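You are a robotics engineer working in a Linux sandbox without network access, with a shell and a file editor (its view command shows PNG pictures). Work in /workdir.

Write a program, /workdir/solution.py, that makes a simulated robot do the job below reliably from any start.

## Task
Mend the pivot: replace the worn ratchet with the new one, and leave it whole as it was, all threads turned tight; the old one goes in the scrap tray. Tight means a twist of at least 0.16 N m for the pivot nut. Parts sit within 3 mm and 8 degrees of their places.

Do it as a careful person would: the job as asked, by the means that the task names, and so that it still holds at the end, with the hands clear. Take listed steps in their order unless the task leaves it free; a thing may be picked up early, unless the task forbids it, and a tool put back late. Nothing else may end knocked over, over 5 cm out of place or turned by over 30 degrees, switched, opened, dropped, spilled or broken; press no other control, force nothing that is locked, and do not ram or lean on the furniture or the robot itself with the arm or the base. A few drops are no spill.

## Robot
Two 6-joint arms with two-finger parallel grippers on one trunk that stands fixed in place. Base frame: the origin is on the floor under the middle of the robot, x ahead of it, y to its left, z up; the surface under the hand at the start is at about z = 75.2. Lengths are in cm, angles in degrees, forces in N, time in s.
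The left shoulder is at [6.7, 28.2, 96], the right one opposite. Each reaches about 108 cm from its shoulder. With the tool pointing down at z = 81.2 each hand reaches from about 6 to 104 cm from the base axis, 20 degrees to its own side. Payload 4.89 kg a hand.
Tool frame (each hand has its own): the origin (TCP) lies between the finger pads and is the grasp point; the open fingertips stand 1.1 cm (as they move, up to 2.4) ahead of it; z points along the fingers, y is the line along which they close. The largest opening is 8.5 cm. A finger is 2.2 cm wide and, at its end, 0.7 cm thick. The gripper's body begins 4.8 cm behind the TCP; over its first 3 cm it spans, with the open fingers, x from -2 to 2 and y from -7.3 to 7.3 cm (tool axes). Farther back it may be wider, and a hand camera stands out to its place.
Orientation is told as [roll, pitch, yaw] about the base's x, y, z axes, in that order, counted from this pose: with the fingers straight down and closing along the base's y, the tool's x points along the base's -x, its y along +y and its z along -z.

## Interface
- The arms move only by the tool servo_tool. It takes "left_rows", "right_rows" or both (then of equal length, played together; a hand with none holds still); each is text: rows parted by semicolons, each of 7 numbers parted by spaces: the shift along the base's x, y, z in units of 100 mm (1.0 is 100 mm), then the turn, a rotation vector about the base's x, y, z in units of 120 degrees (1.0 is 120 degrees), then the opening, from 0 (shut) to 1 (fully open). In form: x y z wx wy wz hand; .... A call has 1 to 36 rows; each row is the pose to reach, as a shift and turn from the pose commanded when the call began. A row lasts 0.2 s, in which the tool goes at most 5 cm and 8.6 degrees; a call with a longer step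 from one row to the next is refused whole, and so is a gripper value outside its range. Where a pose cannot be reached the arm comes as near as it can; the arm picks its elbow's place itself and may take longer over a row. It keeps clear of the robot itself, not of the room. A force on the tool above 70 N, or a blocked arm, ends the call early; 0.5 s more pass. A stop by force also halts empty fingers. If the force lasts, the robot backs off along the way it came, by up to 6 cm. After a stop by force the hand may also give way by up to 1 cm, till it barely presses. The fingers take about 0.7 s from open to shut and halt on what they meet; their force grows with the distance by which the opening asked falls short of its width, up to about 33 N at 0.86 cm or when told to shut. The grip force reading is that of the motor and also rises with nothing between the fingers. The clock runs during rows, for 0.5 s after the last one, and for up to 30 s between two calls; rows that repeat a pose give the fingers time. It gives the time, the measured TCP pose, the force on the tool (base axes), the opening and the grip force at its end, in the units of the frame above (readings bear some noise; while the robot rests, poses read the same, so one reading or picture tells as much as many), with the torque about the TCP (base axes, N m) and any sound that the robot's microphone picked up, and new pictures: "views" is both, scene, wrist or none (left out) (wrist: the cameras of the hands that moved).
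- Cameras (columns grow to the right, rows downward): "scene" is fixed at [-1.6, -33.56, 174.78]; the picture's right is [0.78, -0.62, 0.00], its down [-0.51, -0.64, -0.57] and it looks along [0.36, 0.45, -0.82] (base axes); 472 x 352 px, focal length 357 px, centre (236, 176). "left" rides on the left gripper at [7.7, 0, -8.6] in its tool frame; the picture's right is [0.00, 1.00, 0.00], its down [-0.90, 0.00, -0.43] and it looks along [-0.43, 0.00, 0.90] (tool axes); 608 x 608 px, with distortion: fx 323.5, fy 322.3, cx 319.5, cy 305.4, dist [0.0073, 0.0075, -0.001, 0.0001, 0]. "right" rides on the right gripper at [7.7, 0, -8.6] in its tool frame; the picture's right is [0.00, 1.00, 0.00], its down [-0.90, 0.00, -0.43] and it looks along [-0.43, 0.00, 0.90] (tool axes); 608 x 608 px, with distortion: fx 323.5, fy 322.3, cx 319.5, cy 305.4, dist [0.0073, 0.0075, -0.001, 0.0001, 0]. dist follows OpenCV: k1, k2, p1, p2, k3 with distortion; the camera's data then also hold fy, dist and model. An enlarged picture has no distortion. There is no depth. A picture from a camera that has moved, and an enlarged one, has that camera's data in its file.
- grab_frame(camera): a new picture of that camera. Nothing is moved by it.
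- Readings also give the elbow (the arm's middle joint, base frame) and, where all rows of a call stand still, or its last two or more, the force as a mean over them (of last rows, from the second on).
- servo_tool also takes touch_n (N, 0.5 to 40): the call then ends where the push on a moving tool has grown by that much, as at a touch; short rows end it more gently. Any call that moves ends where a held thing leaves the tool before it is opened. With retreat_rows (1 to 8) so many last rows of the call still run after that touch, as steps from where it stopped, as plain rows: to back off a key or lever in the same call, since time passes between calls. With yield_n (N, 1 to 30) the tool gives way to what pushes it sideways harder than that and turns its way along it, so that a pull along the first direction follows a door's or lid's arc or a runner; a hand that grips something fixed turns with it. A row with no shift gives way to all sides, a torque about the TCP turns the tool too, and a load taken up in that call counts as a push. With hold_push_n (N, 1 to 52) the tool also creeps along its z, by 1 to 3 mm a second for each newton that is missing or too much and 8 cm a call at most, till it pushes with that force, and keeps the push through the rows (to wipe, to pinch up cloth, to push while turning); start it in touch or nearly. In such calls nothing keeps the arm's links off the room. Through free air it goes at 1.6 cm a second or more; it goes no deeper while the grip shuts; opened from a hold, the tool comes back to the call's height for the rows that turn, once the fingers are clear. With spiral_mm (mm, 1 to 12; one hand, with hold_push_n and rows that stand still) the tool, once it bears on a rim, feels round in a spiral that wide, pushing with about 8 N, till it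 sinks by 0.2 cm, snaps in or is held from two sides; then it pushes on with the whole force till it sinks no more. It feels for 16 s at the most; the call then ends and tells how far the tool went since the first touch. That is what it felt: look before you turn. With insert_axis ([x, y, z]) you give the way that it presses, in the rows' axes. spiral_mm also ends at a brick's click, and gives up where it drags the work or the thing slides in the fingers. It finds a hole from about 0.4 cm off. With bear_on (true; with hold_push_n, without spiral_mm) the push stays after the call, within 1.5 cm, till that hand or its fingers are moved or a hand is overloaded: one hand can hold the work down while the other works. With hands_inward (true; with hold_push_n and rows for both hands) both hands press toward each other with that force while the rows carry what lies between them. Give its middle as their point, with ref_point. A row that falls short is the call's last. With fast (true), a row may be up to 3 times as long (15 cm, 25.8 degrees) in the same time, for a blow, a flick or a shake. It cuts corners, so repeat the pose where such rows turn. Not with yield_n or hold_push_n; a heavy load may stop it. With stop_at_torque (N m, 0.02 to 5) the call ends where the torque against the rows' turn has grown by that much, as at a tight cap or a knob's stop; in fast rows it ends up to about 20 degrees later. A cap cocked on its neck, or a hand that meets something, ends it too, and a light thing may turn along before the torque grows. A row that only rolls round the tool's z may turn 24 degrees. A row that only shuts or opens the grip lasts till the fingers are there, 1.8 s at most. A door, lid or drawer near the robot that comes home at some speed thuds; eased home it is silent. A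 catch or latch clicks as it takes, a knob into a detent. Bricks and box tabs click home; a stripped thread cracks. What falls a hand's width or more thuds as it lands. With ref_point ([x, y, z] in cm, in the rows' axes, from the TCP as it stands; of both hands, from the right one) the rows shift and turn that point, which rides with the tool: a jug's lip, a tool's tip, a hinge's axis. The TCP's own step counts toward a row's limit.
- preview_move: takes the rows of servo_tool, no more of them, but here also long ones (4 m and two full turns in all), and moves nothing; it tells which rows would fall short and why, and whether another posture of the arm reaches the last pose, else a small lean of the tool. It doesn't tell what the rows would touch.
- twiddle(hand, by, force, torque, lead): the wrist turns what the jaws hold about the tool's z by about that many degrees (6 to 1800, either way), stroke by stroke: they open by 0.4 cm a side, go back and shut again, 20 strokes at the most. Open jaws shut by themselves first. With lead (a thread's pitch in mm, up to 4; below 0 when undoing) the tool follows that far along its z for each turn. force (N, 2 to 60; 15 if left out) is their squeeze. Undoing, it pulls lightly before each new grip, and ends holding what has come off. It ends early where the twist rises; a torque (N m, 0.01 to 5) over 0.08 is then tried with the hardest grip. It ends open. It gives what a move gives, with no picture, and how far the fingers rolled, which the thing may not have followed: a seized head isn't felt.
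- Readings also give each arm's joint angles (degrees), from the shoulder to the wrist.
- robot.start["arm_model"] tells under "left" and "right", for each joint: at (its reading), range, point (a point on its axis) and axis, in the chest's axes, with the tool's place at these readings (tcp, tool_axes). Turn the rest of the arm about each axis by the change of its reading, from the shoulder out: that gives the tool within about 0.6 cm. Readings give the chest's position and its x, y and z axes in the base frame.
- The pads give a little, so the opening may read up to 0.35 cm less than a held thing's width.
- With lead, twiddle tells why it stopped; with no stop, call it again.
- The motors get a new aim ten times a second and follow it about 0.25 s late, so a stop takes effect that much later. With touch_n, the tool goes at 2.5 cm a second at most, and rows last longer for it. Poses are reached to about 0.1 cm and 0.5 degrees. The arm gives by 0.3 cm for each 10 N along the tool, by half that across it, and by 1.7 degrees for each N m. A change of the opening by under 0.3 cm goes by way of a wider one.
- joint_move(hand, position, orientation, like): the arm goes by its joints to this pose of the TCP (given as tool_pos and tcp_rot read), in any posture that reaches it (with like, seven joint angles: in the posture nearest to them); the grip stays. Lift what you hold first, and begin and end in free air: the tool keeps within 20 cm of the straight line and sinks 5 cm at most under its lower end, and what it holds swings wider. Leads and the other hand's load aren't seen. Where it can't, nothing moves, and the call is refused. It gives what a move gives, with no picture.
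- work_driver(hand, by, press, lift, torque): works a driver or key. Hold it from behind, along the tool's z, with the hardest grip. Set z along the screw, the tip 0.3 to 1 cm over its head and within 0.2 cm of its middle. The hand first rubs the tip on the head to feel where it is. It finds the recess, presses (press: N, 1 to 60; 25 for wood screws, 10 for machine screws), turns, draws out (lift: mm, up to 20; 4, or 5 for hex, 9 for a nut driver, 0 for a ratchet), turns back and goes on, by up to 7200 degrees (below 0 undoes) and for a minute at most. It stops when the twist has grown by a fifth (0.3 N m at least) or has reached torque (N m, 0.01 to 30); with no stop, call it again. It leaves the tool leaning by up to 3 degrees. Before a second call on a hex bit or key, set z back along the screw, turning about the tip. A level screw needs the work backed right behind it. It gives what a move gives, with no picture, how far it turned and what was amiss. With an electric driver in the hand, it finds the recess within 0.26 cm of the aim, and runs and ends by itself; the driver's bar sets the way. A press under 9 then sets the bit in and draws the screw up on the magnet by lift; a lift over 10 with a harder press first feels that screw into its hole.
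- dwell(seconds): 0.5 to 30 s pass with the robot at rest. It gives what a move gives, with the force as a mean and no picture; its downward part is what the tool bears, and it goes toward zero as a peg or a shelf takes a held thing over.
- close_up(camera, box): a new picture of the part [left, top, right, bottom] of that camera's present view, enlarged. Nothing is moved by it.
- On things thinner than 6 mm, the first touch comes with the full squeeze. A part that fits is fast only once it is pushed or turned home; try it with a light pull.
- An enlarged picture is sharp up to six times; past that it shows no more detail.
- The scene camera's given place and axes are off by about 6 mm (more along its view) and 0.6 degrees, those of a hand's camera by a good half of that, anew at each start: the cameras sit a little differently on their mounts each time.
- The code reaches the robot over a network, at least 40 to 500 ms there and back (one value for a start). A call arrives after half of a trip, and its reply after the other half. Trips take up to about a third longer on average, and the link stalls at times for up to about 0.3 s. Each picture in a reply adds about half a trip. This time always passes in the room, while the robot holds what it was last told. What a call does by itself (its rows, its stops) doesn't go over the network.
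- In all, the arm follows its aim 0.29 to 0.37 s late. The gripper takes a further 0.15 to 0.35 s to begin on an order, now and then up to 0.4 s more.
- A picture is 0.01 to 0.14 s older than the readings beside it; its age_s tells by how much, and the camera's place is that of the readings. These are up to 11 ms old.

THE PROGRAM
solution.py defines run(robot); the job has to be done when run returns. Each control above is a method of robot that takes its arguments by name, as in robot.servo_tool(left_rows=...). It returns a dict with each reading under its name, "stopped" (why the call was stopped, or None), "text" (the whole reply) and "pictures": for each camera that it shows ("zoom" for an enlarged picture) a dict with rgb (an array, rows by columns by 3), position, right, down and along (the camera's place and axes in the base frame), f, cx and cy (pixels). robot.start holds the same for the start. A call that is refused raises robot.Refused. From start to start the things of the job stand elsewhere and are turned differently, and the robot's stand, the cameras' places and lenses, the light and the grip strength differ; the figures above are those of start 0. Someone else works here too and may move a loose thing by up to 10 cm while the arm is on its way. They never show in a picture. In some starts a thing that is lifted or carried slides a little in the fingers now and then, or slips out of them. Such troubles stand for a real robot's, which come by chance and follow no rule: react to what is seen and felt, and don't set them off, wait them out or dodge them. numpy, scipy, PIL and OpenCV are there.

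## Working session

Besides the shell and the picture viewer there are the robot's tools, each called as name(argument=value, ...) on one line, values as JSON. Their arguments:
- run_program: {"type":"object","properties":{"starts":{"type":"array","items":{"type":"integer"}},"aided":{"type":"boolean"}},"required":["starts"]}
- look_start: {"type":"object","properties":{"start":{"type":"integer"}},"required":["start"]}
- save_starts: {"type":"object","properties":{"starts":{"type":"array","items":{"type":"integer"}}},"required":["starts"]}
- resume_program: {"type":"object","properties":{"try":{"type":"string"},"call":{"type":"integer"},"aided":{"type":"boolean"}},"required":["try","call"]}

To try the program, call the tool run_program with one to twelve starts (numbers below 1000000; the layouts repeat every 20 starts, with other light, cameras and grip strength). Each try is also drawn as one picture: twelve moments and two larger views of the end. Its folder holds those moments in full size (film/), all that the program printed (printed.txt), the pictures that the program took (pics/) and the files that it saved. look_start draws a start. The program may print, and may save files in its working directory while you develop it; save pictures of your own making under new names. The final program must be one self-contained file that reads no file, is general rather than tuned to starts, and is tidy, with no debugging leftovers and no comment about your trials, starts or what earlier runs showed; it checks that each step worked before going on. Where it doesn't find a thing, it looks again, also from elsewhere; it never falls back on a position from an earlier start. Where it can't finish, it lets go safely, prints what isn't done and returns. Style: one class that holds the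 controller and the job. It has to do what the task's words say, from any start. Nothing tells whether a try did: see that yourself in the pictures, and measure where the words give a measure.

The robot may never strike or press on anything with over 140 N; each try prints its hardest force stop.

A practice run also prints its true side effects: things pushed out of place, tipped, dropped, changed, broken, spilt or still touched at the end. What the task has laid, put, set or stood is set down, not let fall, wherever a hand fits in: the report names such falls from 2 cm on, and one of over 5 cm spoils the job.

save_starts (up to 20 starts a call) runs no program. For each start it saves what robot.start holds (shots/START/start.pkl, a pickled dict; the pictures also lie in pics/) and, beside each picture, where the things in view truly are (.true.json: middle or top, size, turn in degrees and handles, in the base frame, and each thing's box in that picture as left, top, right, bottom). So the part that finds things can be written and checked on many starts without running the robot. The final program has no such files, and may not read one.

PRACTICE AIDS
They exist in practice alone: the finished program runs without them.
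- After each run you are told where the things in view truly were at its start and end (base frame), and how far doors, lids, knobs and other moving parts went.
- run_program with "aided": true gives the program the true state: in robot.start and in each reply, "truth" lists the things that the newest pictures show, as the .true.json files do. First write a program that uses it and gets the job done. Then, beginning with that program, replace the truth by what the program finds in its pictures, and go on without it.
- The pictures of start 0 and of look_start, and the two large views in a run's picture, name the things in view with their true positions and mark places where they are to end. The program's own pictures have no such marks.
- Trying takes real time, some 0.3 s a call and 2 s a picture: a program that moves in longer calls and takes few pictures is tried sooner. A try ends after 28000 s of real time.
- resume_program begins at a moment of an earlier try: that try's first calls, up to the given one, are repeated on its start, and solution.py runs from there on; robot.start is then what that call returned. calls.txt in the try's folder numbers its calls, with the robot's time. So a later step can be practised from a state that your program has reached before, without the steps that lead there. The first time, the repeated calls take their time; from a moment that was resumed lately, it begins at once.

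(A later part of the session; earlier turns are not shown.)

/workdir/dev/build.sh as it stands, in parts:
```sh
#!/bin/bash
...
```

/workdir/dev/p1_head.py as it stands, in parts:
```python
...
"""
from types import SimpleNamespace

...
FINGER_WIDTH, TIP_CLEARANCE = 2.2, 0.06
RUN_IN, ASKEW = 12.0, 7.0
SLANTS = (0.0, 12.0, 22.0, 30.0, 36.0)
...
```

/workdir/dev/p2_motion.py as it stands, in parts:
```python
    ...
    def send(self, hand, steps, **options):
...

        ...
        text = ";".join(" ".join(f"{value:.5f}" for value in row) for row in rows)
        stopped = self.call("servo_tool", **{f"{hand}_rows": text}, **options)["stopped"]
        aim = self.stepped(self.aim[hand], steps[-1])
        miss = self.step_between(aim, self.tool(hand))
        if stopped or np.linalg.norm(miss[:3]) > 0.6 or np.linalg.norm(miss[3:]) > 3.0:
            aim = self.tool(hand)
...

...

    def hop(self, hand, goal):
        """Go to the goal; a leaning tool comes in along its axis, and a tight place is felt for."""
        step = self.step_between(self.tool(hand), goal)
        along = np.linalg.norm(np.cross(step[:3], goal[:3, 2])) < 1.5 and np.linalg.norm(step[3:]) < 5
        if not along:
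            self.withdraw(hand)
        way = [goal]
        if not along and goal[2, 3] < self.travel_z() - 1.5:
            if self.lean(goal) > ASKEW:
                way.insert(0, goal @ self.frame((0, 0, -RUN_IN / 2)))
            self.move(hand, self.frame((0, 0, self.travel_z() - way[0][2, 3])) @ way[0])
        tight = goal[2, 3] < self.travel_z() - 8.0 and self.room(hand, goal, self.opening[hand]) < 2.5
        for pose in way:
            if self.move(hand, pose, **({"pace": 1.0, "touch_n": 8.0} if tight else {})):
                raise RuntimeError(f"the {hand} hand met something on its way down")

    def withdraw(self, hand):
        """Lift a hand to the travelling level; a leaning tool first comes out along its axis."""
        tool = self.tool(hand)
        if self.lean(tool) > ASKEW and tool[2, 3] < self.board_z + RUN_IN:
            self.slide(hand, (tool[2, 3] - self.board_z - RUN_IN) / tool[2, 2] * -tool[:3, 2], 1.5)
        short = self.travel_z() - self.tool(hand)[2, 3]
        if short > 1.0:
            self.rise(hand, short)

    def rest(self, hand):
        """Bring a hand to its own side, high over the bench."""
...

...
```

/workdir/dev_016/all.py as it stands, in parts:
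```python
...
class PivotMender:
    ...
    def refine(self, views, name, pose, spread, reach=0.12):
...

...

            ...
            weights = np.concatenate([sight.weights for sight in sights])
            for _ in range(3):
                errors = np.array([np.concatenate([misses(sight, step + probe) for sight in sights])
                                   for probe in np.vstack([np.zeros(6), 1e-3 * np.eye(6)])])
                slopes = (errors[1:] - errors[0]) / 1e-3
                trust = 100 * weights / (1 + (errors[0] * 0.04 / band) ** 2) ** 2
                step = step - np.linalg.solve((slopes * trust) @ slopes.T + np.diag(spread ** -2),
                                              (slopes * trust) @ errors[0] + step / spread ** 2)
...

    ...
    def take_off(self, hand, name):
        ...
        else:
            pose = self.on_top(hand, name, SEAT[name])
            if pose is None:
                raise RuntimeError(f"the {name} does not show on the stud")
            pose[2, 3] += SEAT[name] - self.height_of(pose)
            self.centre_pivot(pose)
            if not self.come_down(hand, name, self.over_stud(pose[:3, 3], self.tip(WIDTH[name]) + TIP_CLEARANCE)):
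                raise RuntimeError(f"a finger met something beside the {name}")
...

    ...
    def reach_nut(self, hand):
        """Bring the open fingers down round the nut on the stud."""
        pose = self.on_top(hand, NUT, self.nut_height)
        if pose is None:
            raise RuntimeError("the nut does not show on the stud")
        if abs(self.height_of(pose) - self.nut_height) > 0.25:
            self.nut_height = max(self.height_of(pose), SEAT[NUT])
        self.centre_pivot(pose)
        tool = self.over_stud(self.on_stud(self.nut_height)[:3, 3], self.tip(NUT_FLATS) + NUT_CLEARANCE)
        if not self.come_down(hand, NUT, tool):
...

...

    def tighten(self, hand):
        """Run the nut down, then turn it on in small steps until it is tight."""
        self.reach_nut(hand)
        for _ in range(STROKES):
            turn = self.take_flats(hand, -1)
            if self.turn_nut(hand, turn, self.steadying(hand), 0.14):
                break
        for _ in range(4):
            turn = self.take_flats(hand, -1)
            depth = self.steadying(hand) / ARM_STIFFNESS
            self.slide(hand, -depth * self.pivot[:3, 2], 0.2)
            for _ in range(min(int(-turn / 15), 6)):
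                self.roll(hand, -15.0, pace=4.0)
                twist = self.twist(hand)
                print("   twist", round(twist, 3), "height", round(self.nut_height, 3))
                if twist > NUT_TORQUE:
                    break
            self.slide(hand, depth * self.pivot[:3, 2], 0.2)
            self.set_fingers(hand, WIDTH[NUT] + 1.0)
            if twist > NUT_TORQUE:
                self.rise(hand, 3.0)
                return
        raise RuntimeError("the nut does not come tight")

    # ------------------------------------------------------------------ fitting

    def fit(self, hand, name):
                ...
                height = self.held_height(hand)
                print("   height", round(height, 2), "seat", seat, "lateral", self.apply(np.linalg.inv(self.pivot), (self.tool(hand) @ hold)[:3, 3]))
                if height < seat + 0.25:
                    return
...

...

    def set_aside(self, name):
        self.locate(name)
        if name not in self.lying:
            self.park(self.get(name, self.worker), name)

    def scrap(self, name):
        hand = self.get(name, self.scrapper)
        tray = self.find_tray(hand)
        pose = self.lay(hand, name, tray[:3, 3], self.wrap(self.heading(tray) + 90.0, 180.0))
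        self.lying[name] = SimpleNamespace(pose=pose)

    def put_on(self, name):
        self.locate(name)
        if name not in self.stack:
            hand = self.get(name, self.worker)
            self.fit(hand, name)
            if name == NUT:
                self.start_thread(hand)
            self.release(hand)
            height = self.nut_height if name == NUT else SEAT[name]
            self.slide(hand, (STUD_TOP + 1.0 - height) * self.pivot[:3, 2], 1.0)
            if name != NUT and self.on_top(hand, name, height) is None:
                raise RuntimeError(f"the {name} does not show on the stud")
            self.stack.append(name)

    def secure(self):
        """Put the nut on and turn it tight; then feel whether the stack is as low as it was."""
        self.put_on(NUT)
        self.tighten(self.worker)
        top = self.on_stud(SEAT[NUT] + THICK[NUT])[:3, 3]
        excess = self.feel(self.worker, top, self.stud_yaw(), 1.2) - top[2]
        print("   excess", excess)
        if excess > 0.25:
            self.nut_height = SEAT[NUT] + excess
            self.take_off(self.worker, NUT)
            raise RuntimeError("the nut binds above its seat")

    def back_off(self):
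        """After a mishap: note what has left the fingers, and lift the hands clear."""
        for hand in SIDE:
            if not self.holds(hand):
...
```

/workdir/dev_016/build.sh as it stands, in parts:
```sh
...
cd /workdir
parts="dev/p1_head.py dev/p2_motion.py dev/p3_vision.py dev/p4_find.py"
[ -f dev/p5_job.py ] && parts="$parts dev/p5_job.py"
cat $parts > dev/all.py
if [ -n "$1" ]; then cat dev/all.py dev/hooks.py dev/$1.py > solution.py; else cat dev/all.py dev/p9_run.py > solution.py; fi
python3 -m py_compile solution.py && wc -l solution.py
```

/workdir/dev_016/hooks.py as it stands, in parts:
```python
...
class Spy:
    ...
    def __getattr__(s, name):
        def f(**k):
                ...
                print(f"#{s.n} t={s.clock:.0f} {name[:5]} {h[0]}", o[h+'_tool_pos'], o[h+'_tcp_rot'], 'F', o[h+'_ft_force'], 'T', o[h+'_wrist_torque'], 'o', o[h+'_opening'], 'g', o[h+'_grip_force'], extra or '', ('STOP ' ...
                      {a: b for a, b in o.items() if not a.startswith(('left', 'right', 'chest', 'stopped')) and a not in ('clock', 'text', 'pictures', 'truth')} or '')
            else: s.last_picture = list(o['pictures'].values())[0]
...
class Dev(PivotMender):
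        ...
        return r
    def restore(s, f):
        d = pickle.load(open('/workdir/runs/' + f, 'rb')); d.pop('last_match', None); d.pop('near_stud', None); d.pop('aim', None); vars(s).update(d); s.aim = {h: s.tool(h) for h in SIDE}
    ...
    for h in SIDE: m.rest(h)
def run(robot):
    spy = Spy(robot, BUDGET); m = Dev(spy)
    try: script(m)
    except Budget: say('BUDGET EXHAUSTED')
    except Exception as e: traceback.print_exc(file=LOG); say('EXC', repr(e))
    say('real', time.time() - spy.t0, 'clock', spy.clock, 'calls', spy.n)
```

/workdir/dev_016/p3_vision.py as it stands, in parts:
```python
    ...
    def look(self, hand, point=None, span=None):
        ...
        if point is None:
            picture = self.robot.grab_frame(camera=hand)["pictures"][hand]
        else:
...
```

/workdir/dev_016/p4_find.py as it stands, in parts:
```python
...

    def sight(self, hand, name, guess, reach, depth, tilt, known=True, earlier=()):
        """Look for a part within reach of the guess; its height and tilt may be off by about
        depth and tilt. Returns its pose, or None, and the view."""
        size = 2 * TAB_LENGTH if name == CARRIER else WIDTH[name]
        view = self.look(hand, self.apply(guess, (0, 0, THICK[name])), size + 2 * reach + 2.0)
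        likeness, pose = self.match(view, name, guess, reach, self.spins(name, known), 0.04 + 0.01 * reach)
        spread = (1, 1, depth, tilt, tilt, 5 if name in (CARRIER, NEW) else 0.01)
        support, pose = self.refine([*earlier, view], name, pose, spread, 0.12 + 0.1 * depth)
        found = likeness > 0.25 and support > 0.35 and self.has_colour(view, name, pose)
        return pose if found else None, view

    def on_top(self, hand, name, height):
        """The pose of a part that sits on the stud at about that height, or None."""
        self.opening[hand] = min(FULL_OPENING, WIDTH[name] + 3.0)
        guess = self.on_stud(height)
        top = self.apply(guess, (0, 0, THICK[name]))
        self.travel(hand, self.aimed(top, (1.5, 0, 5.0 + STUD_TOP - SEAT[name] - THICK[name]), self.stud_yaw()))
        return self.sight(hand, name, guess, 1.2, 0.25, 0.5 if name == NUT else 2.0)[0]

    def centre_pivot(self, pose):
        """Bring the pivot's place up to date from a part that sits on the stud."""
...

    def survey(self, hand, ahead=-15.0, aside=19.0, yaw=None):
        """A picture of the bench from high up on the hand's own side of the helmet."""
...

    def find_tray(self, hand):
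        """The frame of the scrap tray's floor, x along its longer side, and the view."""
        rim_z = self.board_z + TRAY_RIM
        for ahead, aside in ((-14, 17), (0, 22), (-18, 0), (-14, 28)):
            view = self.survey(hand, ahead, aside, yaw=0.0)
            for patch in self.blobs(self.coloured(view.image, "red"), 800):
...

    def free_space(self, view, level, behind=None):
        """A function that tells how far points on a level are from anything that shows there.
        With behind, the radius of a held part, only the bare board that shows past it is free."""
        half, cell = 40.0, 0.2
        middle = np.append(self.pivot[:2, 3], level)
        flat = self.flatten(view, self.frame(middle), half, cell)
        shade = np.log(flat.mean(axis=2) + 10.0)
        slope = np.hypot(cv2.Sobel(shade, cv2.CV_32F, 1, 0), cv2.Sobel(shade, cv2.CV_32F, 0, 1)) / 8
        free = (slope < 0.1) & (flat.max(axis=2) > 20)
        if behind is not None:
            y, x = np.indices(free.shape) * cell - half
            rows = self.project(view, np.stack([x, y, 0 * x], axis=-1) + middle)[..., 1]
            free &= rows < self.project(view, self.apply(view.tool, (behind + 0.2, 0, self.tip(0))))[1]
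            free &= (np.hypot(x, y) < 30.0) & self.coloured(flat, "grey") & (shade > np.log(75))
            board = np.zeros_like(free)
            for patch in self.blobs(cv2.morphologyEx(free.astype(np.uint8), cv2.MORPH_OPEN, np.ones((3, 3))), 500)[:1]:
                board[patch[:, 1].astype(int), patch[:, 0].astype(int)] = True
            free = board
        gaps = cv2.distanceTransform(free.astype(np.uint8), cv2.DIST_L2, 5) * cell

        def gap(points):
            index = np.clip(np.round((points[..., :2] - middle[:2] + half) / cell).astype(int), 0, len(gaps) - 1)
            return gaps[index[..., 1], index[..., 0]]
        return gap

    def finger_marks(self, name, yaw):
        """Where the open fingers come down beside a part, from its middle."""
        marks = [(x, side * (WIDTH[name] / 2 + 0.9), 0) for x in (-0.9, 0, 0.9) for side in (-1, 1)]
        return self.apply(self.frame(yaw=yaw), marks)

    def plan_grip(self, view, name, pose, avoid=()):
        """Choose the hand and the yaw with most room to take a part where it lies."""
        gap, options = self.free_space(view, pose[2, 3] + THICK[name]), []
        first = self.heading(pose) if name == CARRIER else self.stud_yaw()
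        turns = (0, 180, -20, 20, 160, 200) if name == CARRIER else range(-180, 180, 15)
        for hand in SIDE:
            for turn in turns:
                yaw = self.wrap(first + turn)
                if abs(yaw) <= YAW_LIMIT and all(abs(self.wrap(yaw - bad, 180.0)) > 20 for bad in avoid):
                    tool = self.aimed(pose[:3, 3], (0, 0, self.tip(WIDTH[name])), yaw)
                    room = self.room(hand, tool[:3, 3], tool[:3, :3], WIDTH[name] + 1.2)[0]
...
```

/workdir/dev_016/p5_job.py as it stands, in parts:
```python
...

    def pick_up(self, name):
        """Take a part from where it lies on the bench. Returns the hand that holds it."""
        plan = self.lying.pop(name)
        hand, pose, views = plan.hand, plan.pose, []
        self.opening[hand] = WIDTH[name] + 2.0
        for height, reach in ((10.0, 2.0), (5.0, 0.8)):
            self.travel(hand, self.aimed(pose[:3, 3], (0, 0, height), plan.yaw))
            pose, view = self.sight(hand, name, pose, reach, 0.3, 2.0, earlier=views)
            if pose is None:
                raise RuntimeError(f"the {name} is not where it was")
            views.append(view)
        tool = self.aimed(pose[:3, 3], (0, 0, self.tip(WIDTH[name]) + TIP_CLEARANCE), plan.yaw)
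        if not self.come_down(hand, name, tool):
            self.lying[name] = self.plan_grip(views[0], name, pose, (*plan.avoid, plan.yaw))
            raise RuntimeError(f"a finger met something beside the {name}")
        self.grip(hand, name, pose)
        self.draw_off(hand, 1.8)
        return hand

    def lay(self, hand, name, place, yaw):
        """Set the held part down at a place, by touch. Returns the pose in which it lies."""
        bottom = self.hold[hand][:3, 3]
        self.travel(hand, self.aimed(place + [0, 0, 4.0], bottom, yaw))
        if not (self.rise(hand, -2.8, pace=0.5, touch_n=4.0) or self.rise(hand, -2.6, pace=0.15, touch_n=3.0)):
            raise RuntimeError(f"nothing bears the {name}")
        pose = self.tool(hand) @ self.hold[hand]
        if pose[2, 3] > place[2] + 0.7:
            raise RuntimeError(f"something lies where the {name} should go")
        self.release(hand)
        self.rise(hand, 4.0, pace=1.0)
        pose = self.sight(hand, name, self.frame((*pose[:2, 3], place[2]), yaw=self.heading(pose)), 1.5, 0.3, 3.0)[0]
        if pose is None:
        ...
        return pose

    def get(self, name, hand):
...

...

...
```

```bash
cd /workdir; cat > dev/ed.py <<'E'
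def sub(f, a, b, count=1):
    s=open(f).read(); assert a in s, (f, a[:60]); open(f,'w').write(s.replace(a,b,count))
def cut(f, start, end, new):
    s=open(f).read(); i=s.index(start); j=s.index(end,i) if end else len(s); open(f,'w').write(s[:i]+new+s[j:])
P1,P2,P3,P4,P5='dev/p1_head.py','dev/p2_motion.py','dev/p3_vision.py','dev/p4_find.py','dev/p5_job.py'
E
python3 - <<'E'
exec(open('dev/ed.py').read())
sub(P1,'RUN_IN, ASKEW = 12.0, 7.0','RUN_IN, ASKEW = 11.0, 7.0')
cut(P2,'    def hop(self','    def rest(self','''    def hop(self, hand, goal):
        """Go to the goal by way of the travelling level; into a tight place, go by touch."""
        step, level = self.step_between(self.tool(hand), goal), self.travel_z()
        if np.linalg.norm(np.cross(step[:3], goal[:3, 2])) > 2.0 or np.linalg.norm(step[3:]) > 5:
            self.withdraw(hand)
            if goal[2, 3] < level - 1.5:
                self.move(hand, self.frame((0, 0, level - goal[2, 3])) @ goal)
        tight = goal[2, 3] < level - 8.0 and (
            self.lean(goal) > ASKEW or self.room(hand, goal, self.opening[hand]) < 2.5)
        if self.move(hand, goal, **({"pace": 1.0, "touch_n": 8.0} if tight else {})):
            raise RuntimeError(f"the {hand} hand met something on its way down")

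    def withdraw(self, hand):
        """Lift a hand to the travelling level; a leaning tool first comes out along its axis."""
        tool = self.tool(hand)
        short = self.board_z + RUN_IN + 2.0 - tool[2, 3]
        if self.lean(tool) > ASKEW and short > 0.5:
            self.slide(hand, short * tool[:3, 2] / tool[2, 2], 1.5)
        short = self.travel_z() - self.tool(hand)[2, 3]
        if short > 1.5:
            self.rise(hand, short)

''')
sub(P3,'picture = self.robot.grab_frame(camera=hand)["pictures"][hand]','picture = self.robot.grab_frame(camera=hand)["pictures"][hand]')

# ---- finding
cut(P4,'    def sight(self','    def centre_pivot','''    def sight(self, hand, name, guess, reach, depth, tilt, known=True, earlier=()):
        """Look for a part within reach of the guess; its height and tilt may be off by about
        depth and tilt. Returns its pose, or None, and the view."""
        size = 2 * TAB_LENGTH if name == CARRIER else WIDTH[name]
        view = self.look(hand, self.apply(guess, (0, 0, THICK[name])), size + 2 * reach + 2.0)
        likeness, pose = self.match(view, name, guess, reach, self.spins(name, known), 0.04 + 0.01 * reach)
        spread = (1, 1, depth, tilt, tilt, 5 if name in (CARRIER, NEW) else 0.01)
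        support, pose = self.refine([*earlier, view], name, pose, spread, 0.12 + 0.1 * depth)
        found = likeness > 0.3 and support > 0.42 and self.has_colour(view, name, pose)
        return pose if found else None, view

    def on_top(self, hand, name, height, reach=1.2):
        """The pose of a part that sits on the stud at about that height, or None."""
        self.opening[hand] = min(FULL_OPENING, WIDTH[name] + 3.0)
        guess = self.on_stud(height)
        top = self.apply(guess, (0, 0, THICK[name]))
        self.travel(hand, self.aimed(top, (1.5, 0, 5.0 + STUD_TOP - SEAT[name] - THICK[name]), self.stud_yaw()))
        return self.sight(hand, name, guess, reach, 0.25, 0.5 if name == NUT else 2.0)[0]

''')
cut(P4,'    def survey(self','    def find_tray','''    def survey(self, hand, ahead, aside, yaw):
        """A picture of the bench from high up on the hand's own side of the helmet."""
        place = (self.pivot[0, 3] + ahead, self.pivot[1, 3] + SIDE[hand] * aside, self.travel_z())
        self.travel(hand, self.tool_frame(place, yaw))
        return self.look(hand)

    def candidates(self, view, name):
        """Poses on the bench at which the view looks most like the part, best first."""
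        spins = np.arange(0.0, 360.0, 15.0) if name == CARRIER else self.spins(name, False)[::2]
        found = []
        for shift in np.mgrid[-24:25:8, -24:25:8, 0:1].reshape(3, -1).T:
            guess = self.frame(np.append(view.tool[:2, 3], self.board_z) + shift)
            pixel = self.project(view, guess[:3, 3])
            if (pixel > 0).all() and (pixel < view.image.shape[1::-1]).all():
                found.append(self.match(view, name, guess, 4.2, spins, 0.12))
        found = [entry for entry in found if entry[0] > 0.15 and self.has_colour(view, name, entry[1])]
        return [pose for likeness, pose in sorted(found, key=lambda entry: -entry[0])]

    def search(self, name):
        """Look all over the bench for a part, first where it was last."""
        last = self.last_seen.get(name, self.pivot[:3, 3] + (-15, -19, 0))[:2] - self.pivot[:2, 3]
        stations = [(hand, *place) for hand in SIDE for place in SEARCH_VIEWS[hand]]
        stations.sort(key=lambda at: np.linalg.norm(last - (at[1], SIDE[at[0]] * at[2])))
        for hand, ahead, aside in stations:
            self.opening[hand] = FULL_OPENING
            overview = self.survey(hand, ahead, aside, -SIDE[hand] * 90.0)
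            for guess in self.candidates(overview, name)[:3]:
                pose = self.sight(hand, name, guess, 1.0, 0.6, 3.0, known=False)[0]
                if pose is not None and all(np.linalg.norm(pose[:2, 3] - other.pose[:2, 3]) > 1.5
                                            for other in self.lying.values()):
                    self.last_seen[name] = pose[:3, 3]
                    self.lying[name] = self.plan_grip(overview, name, pose)
                    return
        raise RuntimeError(f"the {name} is nowhere to be seen")

''')
sub(P4,'view = self.survey(hand, ahead, aside, yaw=0.0)','view = self.survey(hand, ahead, aside, 0.0)')
sub(P4,"x along its longer side, and the view.","x along its longer side.")
cut(P4,'    def free_space(self',None,'''    def free_space(self, view, level, behind=None):
        """A function that tells how far points on a level are from anything that shows there.
        With behind, the radius of a held part, only the bare bench that shows past it is free."""
        half, cell = 40.0, 0.2
        middle = np.append(view.tool[:2, 3], level)
        flat = self.flatten(view, self.frame(middle), half, cell)
        shade = np.log(flat.mean(axis=2) + 10.0)
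        slope = np.hypot(cv2.Sobel(shade, cv2.CV_32F, 1, 0), cv2.Sobel(shade, cv2.CV_32F, 0, 1)) / 8
        free = (slope < 0.1) & (flat.max(axis=2) > 20)
        if behind is not None:
            y, x = np.indices(free.shape) * cell - half
            rows = self.project(view, np.stack([x, y, 0 * x], axis=-1) + middle)[..., 1]
            free &= rows < self.project(view, self.apply(view.tool, (behind + 0.2, 0, self.tip(0))))[1]
            free &= self.coloured(flat, "grey") & (shade > np.log(75))
        gaps = cv2.distanceTransform(free.astype(np.uint8), cv2.DIST_L2, 5) * cell

        def gap(points):
            index = np.clip(np.round((points[..., :2] - middle[:2] + half) / cell).astype(int), 0, len(gaps) - 1)
            return gaps[index[..., 1], index[..., 0]]
        return gap

    def finger_marks(self, name, yaw):
        """Where the open fingers come down beside a part, from its middle."""
        marks = [(x, side * (WIDTH[name] / 2 + 0.9), 0) for x in (-0.9, 0, 0.9) for side in (-1, 1)]
        return self.apply(self.frame(yaw=yaw), marks)

    def grip_pose(self, name, place, yaw, slant):
        """The tool pose that takes a part from the bench, leaning by slant toward its camera."""
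        inward = FINGER_WIDTH / 2 - slant / SLANTS[-1]
        corner = self.apply(self.frame(place, yaw=yaw), (-inward, 0, TIP_CLEARANCE))
        return self.aimed(corner, (FINGER_WIDTH / 2, 0, self.tip(WIDTH[name])), yaw, -slant)

    def plan_grip(self, view, name, pose):
        """Choose the hand, yaw and slant with most room to take a part where it lies."""
        place, options = pose[:3, 3], []
        gap = self.free_space(view, place[2] + THICK[name])
        first = self.heading(pose) if name == CARRIER else self.stud_yaw()
        turns = (0, 180, -22, 22, 158, 202) if name == CARRIER else range(-180, 180, 15)
        tried = [grip for grip in self.grips_tried if np.linalg.norm(grip.pose[:2, 3] - place[:2]) < 1.5]
        for hand, turn, slant in product(SIDE, turns, SLANTS):
            yaw = self.wrap(first + turn)
            if abs(yaw) > YAW_LIMIT or SIDE[hand] * (place[1] - self.pivot[1, 3]) < -22.0:
                continue
            room = self.room(hand, self.grip_pose(name, place, yaw, slant), WIDTH[name] + 1.2)
            crowded = (gap(place + self.finger_marks(name, yaw)) < 0.1).mean()
            again = sum(grip.hand == hand and abs(grip.yaw - yaw) < 25 and abs(grip.slant - slant) < 9
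                        for grip in tried)
            merit = (min(room, 1.5) - 3 * crowded - 0.03 * slant - 1.5 * again - 0.3 * (turn != 0)
                     - 0.002 * abs(turn) - 0.1 * (hand != self.worker))
            if room > -0.5:
                options.append((merit, SimpleNamespace(pose=pose, hand=hand, yaw=yaw, slant=slant)))
        if not options:
            raise RuntimeError(f"no hand has room to take the {name}")
        return max(options, key=lambda option: option[0])[1]

    def plan_parking(self, hand, name):
        """The roomiest free place on the bench for the held part, and the yaw to lay it at."""
        for ahead, aside in PARKING_VIEWS[hand]:
            view = self.survey(hand, ahead, aside, 0.0)
            gap = self.free_space(view, self.board_z, behind=WIDTH[name] / 2)
            places = np.mgrid[-20:9:0.5, -7:7.1:0.5, 0:1].reshape(3, -1).T + np.append(view.tool[:2, 3], self.board_z)
            for other in self.lying.values():
                places = places[np.linalg.norm(places[:, :2] - other.pose[:2, 3], axis=1) > WIDTH[name] / 2 + 3.5]
            options = []
            for yaw in (0.0, -SIDE[hand] * 90.0):
                margins = gap(places[:, None] + self.footprint(hand, name, yaw)).min(axis=1)
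                merits = np.minimum(margins, 4.0) - 0.02 * np.linalg.norm(places - self.pivot[:3, 3], axis=1)
                options += [(merit - 0.003 * abs(yaw), place, yaw)
                            for merit, place in zip(merits[margins > 0.5], places[margins > 0.5])]
            for _, place, yaw in sorted(options, key=lambda option: -option[0]):
                if all(self.room(hand, self.grip_pose(name, place, yaw, slant), WIDTH[name] + 1.2) > 0.7
                       for slant in {0.0, self.slant(hand)}):
                    return place, yaw
        raise RuntimeError(f"there is no free place for the {name}")

    def footprint(self, hand, name, yaw):
        """Points that the held part and the fingers cover when it is laid down at that yaw."""
        marks = [self.finger_marks(name, yaw), self.arc(WIDTH[name] / 2 - 0.4, 0, 12), np.zeros((1, 3))]
        if name == CARRIER:
            heading = self.heading(self.tool_frame((0, 0, 0), yaw) @ self.hold[hand])
            marks.append(self.apply(self.frame(yaw=heading), [(x, y, 0) for x in (2.5, 3.7) for y in (-0.4, 0.4)]))
        return np.vstack(marks)
''')
sub(P1,'from types import','from itertools import product\nfrom types import')

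# ---- job
cut(P5,'    def pick_up(self','    # ------------------------------------------------------------------ the thread','''    def pick_up(self, name):
        """Take a part from where it lies on the bench. Returns the hand that holds it."""
        plan = self.lying.pop(name)
        hand, pose, views = plan.hand, plan.pose, []
        self.last_seen[name] = pose[:3, 3]
        self.grips_tried.append(plan)
        self.opening[hand] = WIDTH[name] + 2.0
        for back, reach in ((RUN_IN, 2.0), (3.0, 0.8)):
            self.travel(hand, self.grip_pose(name, pose[:3, 3], plan.yaw, plan.slant) @ self.frame((0, 0, -back)))
            pose, view = self.sight(hand, name, pose, reach, 0.4, 2.0, earlier=views)
            if pose is None:
                raise RuntimeError(f"the {name} is not where it was")
            views.append(view)
        if not self.come_down(hand, name, self.grip_pose(name, pose[:3, 3], plan.yaw, plan.slant)):
            raise RuntimeError(f"a finger met something beside the {name}")
        self.grip(hand, name, pose)
        self.draw_off(hand, 1.8)
        return hand

    def lay(self, hand, name, place, yaw):
        """Set the held part down at a place, by touch. Returns the pose in which it lies."""
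        self.travel(hand, self.aimed(place + [0, 0, 4.0], self.hold[hand][:3, 3], yaw, -self.slant(hand)))
        if not (self.rise(hand, -2.8, pace=0.5, touch_n=4.0) or self.rise(hand, -3.0, pace=0.15, touch_n=3.0)):
            raise RuntimeError(f"nothing bears the {name}")
        pose = self.tool(hand) @ self.hold[hand]
        if pose[2, 3] > place[2] + 1.6:
            raise RuntimeError(f"something lies where the {name} should go")
        self.release(hand)
        self.rise(hand, 4.0, pace=1.0)
        guess = self.frame((*pose[:2, 3], min(pose[2, 3], place[2])), yaw=self.heading(pose))
        pose = self.sight(hand, name, guess, 1.5, 0.3, 3.0)[0]
        if pose is None:
            raise RuntimeError(f"the {name} does not lie where it was set down")
        return pose

    def holder(self, name):
        return next((hand for hand in SIDE if self.held[hand] == name), None)

    def get(self, name, hand):
        """Have the part level in a hand, wherever it is. Returns that hand."""
        self.locate(name)
        if name in self.stack:
            self.take_off(hand, name)
        hand = self.holder(name) or self.pick_up(name)
        if self.slant(hand):
            self.park(hand, name)
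            hand = self.pick_up(name)
        return hand

    def locate(self, name):
        """Find a part whose place is not known: on the stud or on the bench."""
        if name in self.stack or name in self.lying or self.holder(name):
            return
        near = name in self.last_seen and np.linalg.norm(self.last_seen[name] - self.pivot[:3, 3]) < 20.0
        if near and abs(sum(THICK[part] for part in self.stack) - SEAT[name]) < 0.1 and self.sits_on_stud(name):
            self.stack.append(name)
        else:
            self.search(name)

    def sits_on_stud(self, name):
        self.sight_posts(self.worker)
        return self.on_top(self.worker, name, self.nut_height if name == NUT else SEAT[name], 0.3) is not None

    def park(self, hand, name):
        place, yaw = self.plan_parking(hand, name)
        pose = self.lay(hand, name, place, yaw)
        self.lying[name] = SimpleNamespace(pose=pose, hand=hand, yaw=yaw, slant=0.0)

''')
sub(P2,'''        stopped = self.call("servo_tool", **{f"{hand}_rows": text}, **options)["stopped"]
''','''        stopped = self.call("servo_tool", **{f"{hand}_rows": text}, **options)["stopped"]
        if self.held[hand]:
            self.last_seen[self.held[hand]] = self.tool(hand)[:3, 3]
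''')
E
sed -n '/def start_thread/,$p' dev/p5_job.py | head -5 >/dev/null; echo ok
```

```text
ok
```

```bash
cd /workdir; python3 - <<'E'
import re,glob,collections,numpy as np
d=collections.defaultdict(list)
for f in glob.glob('runs/01[56]_*/log.txt')+glob.glob('runs/009*/log.txt'):
    for l in open(f):
        m=re.match(r'\s+see v\[[^\]]*\] ([a-z ]+): match ([\d.-]+) support ([\d.]+) \[\s*([^\]]*)\]',l)
        if not m: continue
        p=np.array(m[4].split(),float); t=re.search(r"'truth', \[([^\]]*)\]",l)
        where='hand' if 'in tool' in l else 'stud' if p[2]>100 else 'bench'
        ok=None if not t else bool(np.linalg.norm(np.array(t[1].split(','),float)[:2]-p[:2])<0.8)
        d[m[1],where,ok].append((float(m[2]),float(m[3])))
for k in sorted(d,key=str):
    a=np.array(d[k]); print(k,len(a),'match',np.percentile(a[:,0],[0,10,50,100]).round(2),'support',np.percentile(a[:,1],[0,10,50,100]).round(2))
E
```

```text
('damper ring', 'bench', True) 6 match [1.13 1.13 1.16 1.18] support [0.86 0.92 0.99 0.99]
('damper ring', 'hand', True) 2 match [0.7  0.7  0.72 0.75] support [0.91 0.91 0.92 0.93]
('damper ring', 'stud', True) 4 match [0.8  0.8  0.82 0.86] support [0.84 0.84 0.86 0.89]
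('new ratchet', 'bench', True) 10 match [0.93 0.95 0.97 1.01] support [0.89 0.94 0.95 0.97]
('new ratchet', 'hand', True) 2 match [0.73 0.74 0.76 0.79] support [0.91 0.91 0.92 0.94]
('new ratchet', 'stud', True) 2 match [0.59 0.6  0.64 0.7 ] support [0.8  0.81 0.83 0.86]
('pivot cover', 'bench', True) 2 match [1.03 1.03 1.05 1.07] support [0.98 0.98 0.98 0.98]
('pivot cover', 'stud', False) 2 match [0.28 0.29 0.32 0.35] support [0.42 0.42 0.44 0.46]
('pivot cover', 'stud', True) 18 match [0.73 0.78 0.92 0.94] support [0.65 0.66 0.68 0.87]
('pivot nut', 'bench', False) 1 match [0.19 0.19 0.19 0.19] support [0.31 0.31 0.31 0.31]
('pivot nut', 'bench', True) 9 match [0.57 0.57 0.71 0.97] support [0.74 0.75 0.76 0.79]
('pivot nut', 'hand', True) 1 match [0.78 0.78 0.78 0.78] support [0.67 0.67 0.67 0.67]
('pivot nut', 'stud', False) 5 match [0.35 0.38 0.42 0.45] support [0.28 0.36 0.49 0.62]
('pivot nut', 'stud', True) 175 match [0.64 0.88 0.95 1.07] support [0.67 0.71 0.76 0.81]
('stud and guide pin', 'stud', None) 7 match [0.67 0.71 0.78 0.82] support [0.79 0.8  0.86 0.92]
('visor carrier', 'bench', False) 6 match [0.81 0.82 0.88 0.94] support [0.69 0.72 0.78 0.79]
('visor carrier', 'hand', False) 2 match [0.8  0.81 0.86 0.92] support [0.82 0.82 0.84 0.87]
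('visor carrier', 'stud', False) 4 match [0.63 0.64 0.66 0.77] support [0.73 0.74 0.79 0.81]
('worn ratchet', 'bench', True) 2 match [0.83 0.83 0.85 0.87] support [0.72 0.72 0.72 0.73]
('worn ratchet', 'stud', True) 2 match [0.53 0.53 0.53 0.53] support [0.58 0.58 0.59 0.6 ]
```

```bash
cd /workdir; python3 - <<'E'
exec(open('dev/ed.py').read())
sub(P4,'known=True, earlier=()):','known=True, earlier=(), least=0.3):')
sub(P4,'found = likeness > 0.3 and support > 0.42','found = likeness > least and support > 0.42')
sub(P4,'''        return self.sight(hand, name, guess, reach, 0.25, 0.5 if name == NUT else 2.0)[0]
''','''        return self.sight(hand, name, guess, reach, 0.25, 0.5 if name == NUT else 2.0,
                          least=0.52 if name in (NUT, COVER) else 0.3)[0]

    def find_on_stud(self, hand, name, height):
        """The pose of the top part of the stack. If it is missing, its place counts as unknown."""
        pose = self.on_top(hand, name, height)
        if pose is None:
            self.stack.remove(name)
            self.last_seen[name] = self.pivot[:3, 3]
            raise RuntimeError(f"the {name} does not show on the stud")
        self.centre_pivot(pose)
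        return pose
''')
sub(P5,'''            pose = self.on_top(hand, name, SEAT[name])
            if pose is None:
                raise RuntimeError(f"the {name} does not show on the stud")
            pose[2, 3] += SEAT[name] - self.height_of(pose)
            self.centre_pivot(pose)
''','''            pose = self.find_on_stud(hand, name, SEAT[name])
            pose[2, 3] += SEAT[name] - self.height_of(pose)
''')
cut(P5,'        near = name in self.last_seen','    def park(self','''        near = name in self.last_seen and np.linalg.norm(self.last_seen[name] - self.pivot[:3, 3]) < 20.0
        next_up = abs(sum(THICK[part] for part in self.stack) - SEAT[name]) < 0.1
        height = self.nut_height if name == NUT else SEAT[name]
        if near and next_up and self.on_top(self.worker, name, height) is not None:
            self.stack.append(name)
        else:
            self.search(name)

''')
sub(P5,'''        pose = self.on_top(hand, NUT, self.nut_height)
        if pose is None:
            raise RuntimeError("the nut does not show on the stud")
''','''        pose = self.find_on_stud(hand, NUT, self.nut_height)
''')
sub(P5,'''            self.nut_height = max(self.height_of(pose), SEAT[NUT])
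        self.centre_pivot(pose)
''','''            self.nut_height = max(self.height_of(pose), SEAT[NUT])
''')
cut(P5,'    def tighten(self','    # ------------------------------------------------------------------ fitting','''    def tighten(self, hand):
        """Run the nut down, slowly near its seat, then turn it on in small steps until it is tight."""
        self.reach_nut(hand)
        for _ in range(STROKES):
            turn = self.take_flats(hand, -1)
            near_seat = self.nut_height + turn / 360 * THREAD_PITCH < SEAT[NUT] + 0.1
            if self.turn_nut(hand, turn, self.steadying(hand), 0.12, pace=9.5 if near_seat else 22.5):
                break
        for _ in range(4):
            turn = self.take_flats(hand, -1)
            depth = self.steadying(hand) / ARM_STIFFNESS
            self.slide(hand, -depth * self.pivot[:3, 2], 0.2)
            for _ in range(min(int(-turn / 9), 12)):
                self.roll(hand, -9.0, pace=3.0)
                twist = self.twist(hand)
                if twist > NUT_TORQUE:
                    break
            self.slide(hand, depth * self.pivot[:3, 2], 0.2)
            self.set_fingers(hand, WIDTH[NUT] + 1.0)
            if twist > NUT_TORQUE:
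                self.rise(hand, 3.0)
                return
        raise RuntimeError("the nut does not come tight")

''')
sub(P5,'''        for _ in range(4):
            self.sight_posts(hand)
            hold = self.in_hand(hand, name)
''','''        for _ in range(3):
            self.sight_posts(hand)
            hold = self.in_hand(hand, name)
            if self.slant(hand):
                raise RuntimeError(f"the {name} has turned in the fingers")
''')
sub(P5,'''                print("   height", round(height, 2), "seat", seat, "lateral", self.apply(np.linalg.inv(self.pivot), (self.tool(hand) @ hold)[:3, 3]))
''','')
cut(P5,'    def set_aside(self',None,'''    def set_aside(self, name):
        self.locate(name)
        if name not in self.lying:
            self.park(self.holder(name) or self.get(name, self.worker), name)

    def scrap(self, name):
        hand = self.get(name, self.scrapper)
        tray = self.find_tray(hand)
        pose = self.lay(hand, name, tray[:3, 3], self.wrap(self.heading(tray) + 90.0, 180.0))
        inside = self.apply(np.linalg.inv(self.find_tray(hand)), pose[:3, 3])[:2]
        if (np.abs(inside) > np.divide(TRAY_SIZE, 2) - WIDTH[name] / 2).any():
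            raise RuntimeError(f"the {name} does not lie in the tray")
        self.lying[name] = SimpleNamespace(pose=pose)

    def put_on(self, name):
        """Put a part on the stud. One that is still held from a failed try is gripped afresh."""
        if self.holder(name):
            self.park(self.holder(name), name)
        self.locate(name)
        if name in self.stack:
            return
        hand = self.get(name, self.worker)
        self.fit(hand, name)
        if name == NUT:
            self.start_thread(hand)
        self.release(hand)
        self.stack.append(name)
        height = self.nut_height if name == NUT else SEAT[name]
        self.slide(hand, (STUD_TOP + 1.0 - height) * self.pivot[:3, 2], 1.0)
        if name != NUT:
            self.find_on_stud(hand, name, height)

    def secure(self):
        """Put the nut on and turn it tight; then feel whether the stack is as low as it was."""
        self.put_on(NUT)
        self.tighten(self.worker)
        top = self.on_stud(SEAT[NUT] + THICK[NUT])[:3, 3]
        excess = self.feel(self.worker, top, self.stud_yaw(), 1.2) - top[2]
        if excess > 0.25:
            self.nut_height = SEAT[NUT] + excess
            self.take_off(self.worker, NUT)
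            raise RuntimeError("the nut binds above its seat")

    def back_off(self):
        """After a mishap: note what has left the fingers, and lift the hands clear."""
        for hand in SIDE:
            if not self.holds(hand):
                self.held[hand] = None
                if self.opening[hand] == 0.0:
                    self.set_fingers(hand, self.reading[f"{hand}_opening"] + 1.0)
            self.withdraw(hand)

    def persist(self, step, *arguments):
        """Do a step, starting it afresh after each mishap."""
        for attempt in range(TRIES):
            try:
                if attempt:
                    self.back_off()
                return step(*arguments)
            except RuntimeError as mishap:
                if attempt == TRIES - 1:
                    raise
                print(f"Trying again: {mishap}.")

    def prepare(self):
        self.find_pivot("right")
        for hand in ("left", "right"):
            self.calibrate(hand)

    def steps(self):
        return ([("find the pivot", self.prepare), ("find the new ratchet", self.locate, NEW)]
                + [(f"take off the {name}", self.set_aside, name) for name in (NUT, COVER, CARRIER, RING)]
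                + [("put the worn ratchet in the scrap tray", self.scrap, WORN)]
                + [(f"put on the {name}", self.put_on, name) for name in (NEW, RING, CARRIER, COVER)]
                + [("put on the nut and turn it tight", self.secure)])

    def clear_hands(self):
        """Set down whatever is still held, and bring both hands away from the work."""
        self.back_off()
        for hand in SIDE:
            if self.held[hand]:
                self.park(hand, self.held[hand])
        for hand in SIDE:
            self.rest(hand)

    def mend(self):
        steps = self.steps()
        try:
            while steps:
                self.persist(*steps[0][1:])
                steps.pop(0)
            print("Done: the new ratchet is in, the nut is tight, and the worn ratchet is in the tray.")
        except (RuntimeError, ValueError, cv2.error) as mishap:
            print(f"Not done ({mishap}): " + "; ".join(step[0] for step in steps) + ".")
        try:
            self.persist(self.clear_hands)
        except (RuntimeError, ValueError, cv2.error) as mishap:
            print(f"Not done ({mishap}): bring the hands clear.")
''')
open('dev/p9_run.py','w').write('''

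def run(robot):
    PivotMender(robot).mend()
''')
# hooks: log twist, feel, fit heights, plans
sub('dev/hooks.py','''    def restore(s, f):''','''    def twist(s, hand):
        r = super().twist(hand); print('   twist', round(r, 3), 'height', round(s.nut_height, 3)); return r
    def feel(s, hand, point, yaw, doubt):
        r = super().feel(hand, point, yaw, doubt); print('   felt', round(r - point[2], 3)); return r
    def fit(s, hand, name):
        super().fit(hand, name); print('   fitted', name, 'seat', SEAT[name], s.apply(np.linalg.inv(s.pivot), (s.tool(hand) @ s.hold[hand])[:3, 3]))
    def plan_grip(s, view, name, pose):
        r = super().plan_grip(view, name, pose); print('   plan', name, pose[:3, 3] - s.pivot[:3, 3], r.hand, r.yaw, r.slant); return r
    def plan_parking(s, hand, name):
        r = super().plan_parking(hand, name); print('   parking', name, r[0] - s.pivot[:3, 3], r[1]); return r
    def restore(s, f):''')
sub('dev/hooks.py',"if not a.startswith(('left', 'right', 'chest', 'stopped'))","if not a.startswith(('left', 'right', 'chest', 'stop'))")
E
cat > dev/s2.py <<'E'
BUDGET = 900
TRIES = 6
WATCH = False
def script(m):
    whole(m)
    tell(m, names=('green helmet', 'pivot nut', 'pivot cover', 'visor carrier', 'damper ring', 'new ratchet', 'worn ratchet'))
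E
dev/build.sh s2
cat > dev/t16.py <<'E'
exec(open('/workdir/dev/off.py').read())
m=mender(0); v=load(m,'/workdir/runs/016_start0/v041.pkl')
for name,rel in ((NUT,(-6,-12.3)),(NUT,(0,-10)),(NUT,(0,-16)),(COVER,(-17.5,-3)),(COVER,(-12,0)),(RING,(-14,-8)),(RING,(0,14)),(RING,(8,-12)),(NEW,(-17,-18.4)),(CARRIER,(-8,-14)),(RING,(-9,0)),(RING,(0,-56))):
    pose=m.frame((m.pivot[0,3]+rel[0],m.pivot[1,3]+rel[1],m.board_z))
    t=time.time()
    try:
        p=m.plan_grip(v,name,pose); print(name,rel,p.hand,round(p.yaw),p.slant,'room',round(m.room(p.hand,m.grip_pose(name,pose[:3,3],p.yaw,p.slant),WIDTH[name]+1.2),2),round(time.time()-t,1))
    except RuntimeError as e: print(name,rel,e)
for x in (-17,-17.5,-17.8,-18.5,-19): print(x, m.room('right',m.grip_pose(COVER,np.array([m.pivot[0,3]+x,m.pivot[1,3]-3,m.board_z]),0,0),5.2))
E
python3 dev/t16.py
```

```text
1347 solution.py
pivot nut (-6, -12.3) right 89 36.0 room 0.54 1.5
pivot nut (0, -10) no hand has room to take the pivot nut
pivot nut (0, -16) right 89 22.0 room 1.4 1.4
pivot cover (-17.5, -3) right 14 22.0 room 1.83 1.2
pivot cover (-12, 0) no hand has room to take the pivot cover
damper ring (-14, -8) right 14 36.0 room 0.94 1.3
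damper ring (0, 14) left -61 36.0 room 1.47 1.6
damper ring (8, -12) right 89 36.0 room 1.58 1.5
new ratchet (-17, -18.4) right 104 0.0 room 2.53 1.3
visor carrier (-8, -14) right 22 36.0 room -0.2 0.3
damper ring (-9, 0) no hand has room to take the damper ring
damper ring (0, -56) right 89 0.0 room 31.25 0.8
-17 -1.1329688237821811
-17.5 -0.6330096803880676
-17.8 -0.33302898847582485
-18.5 0.3669360447124781
-19 0.8669171025079443
```

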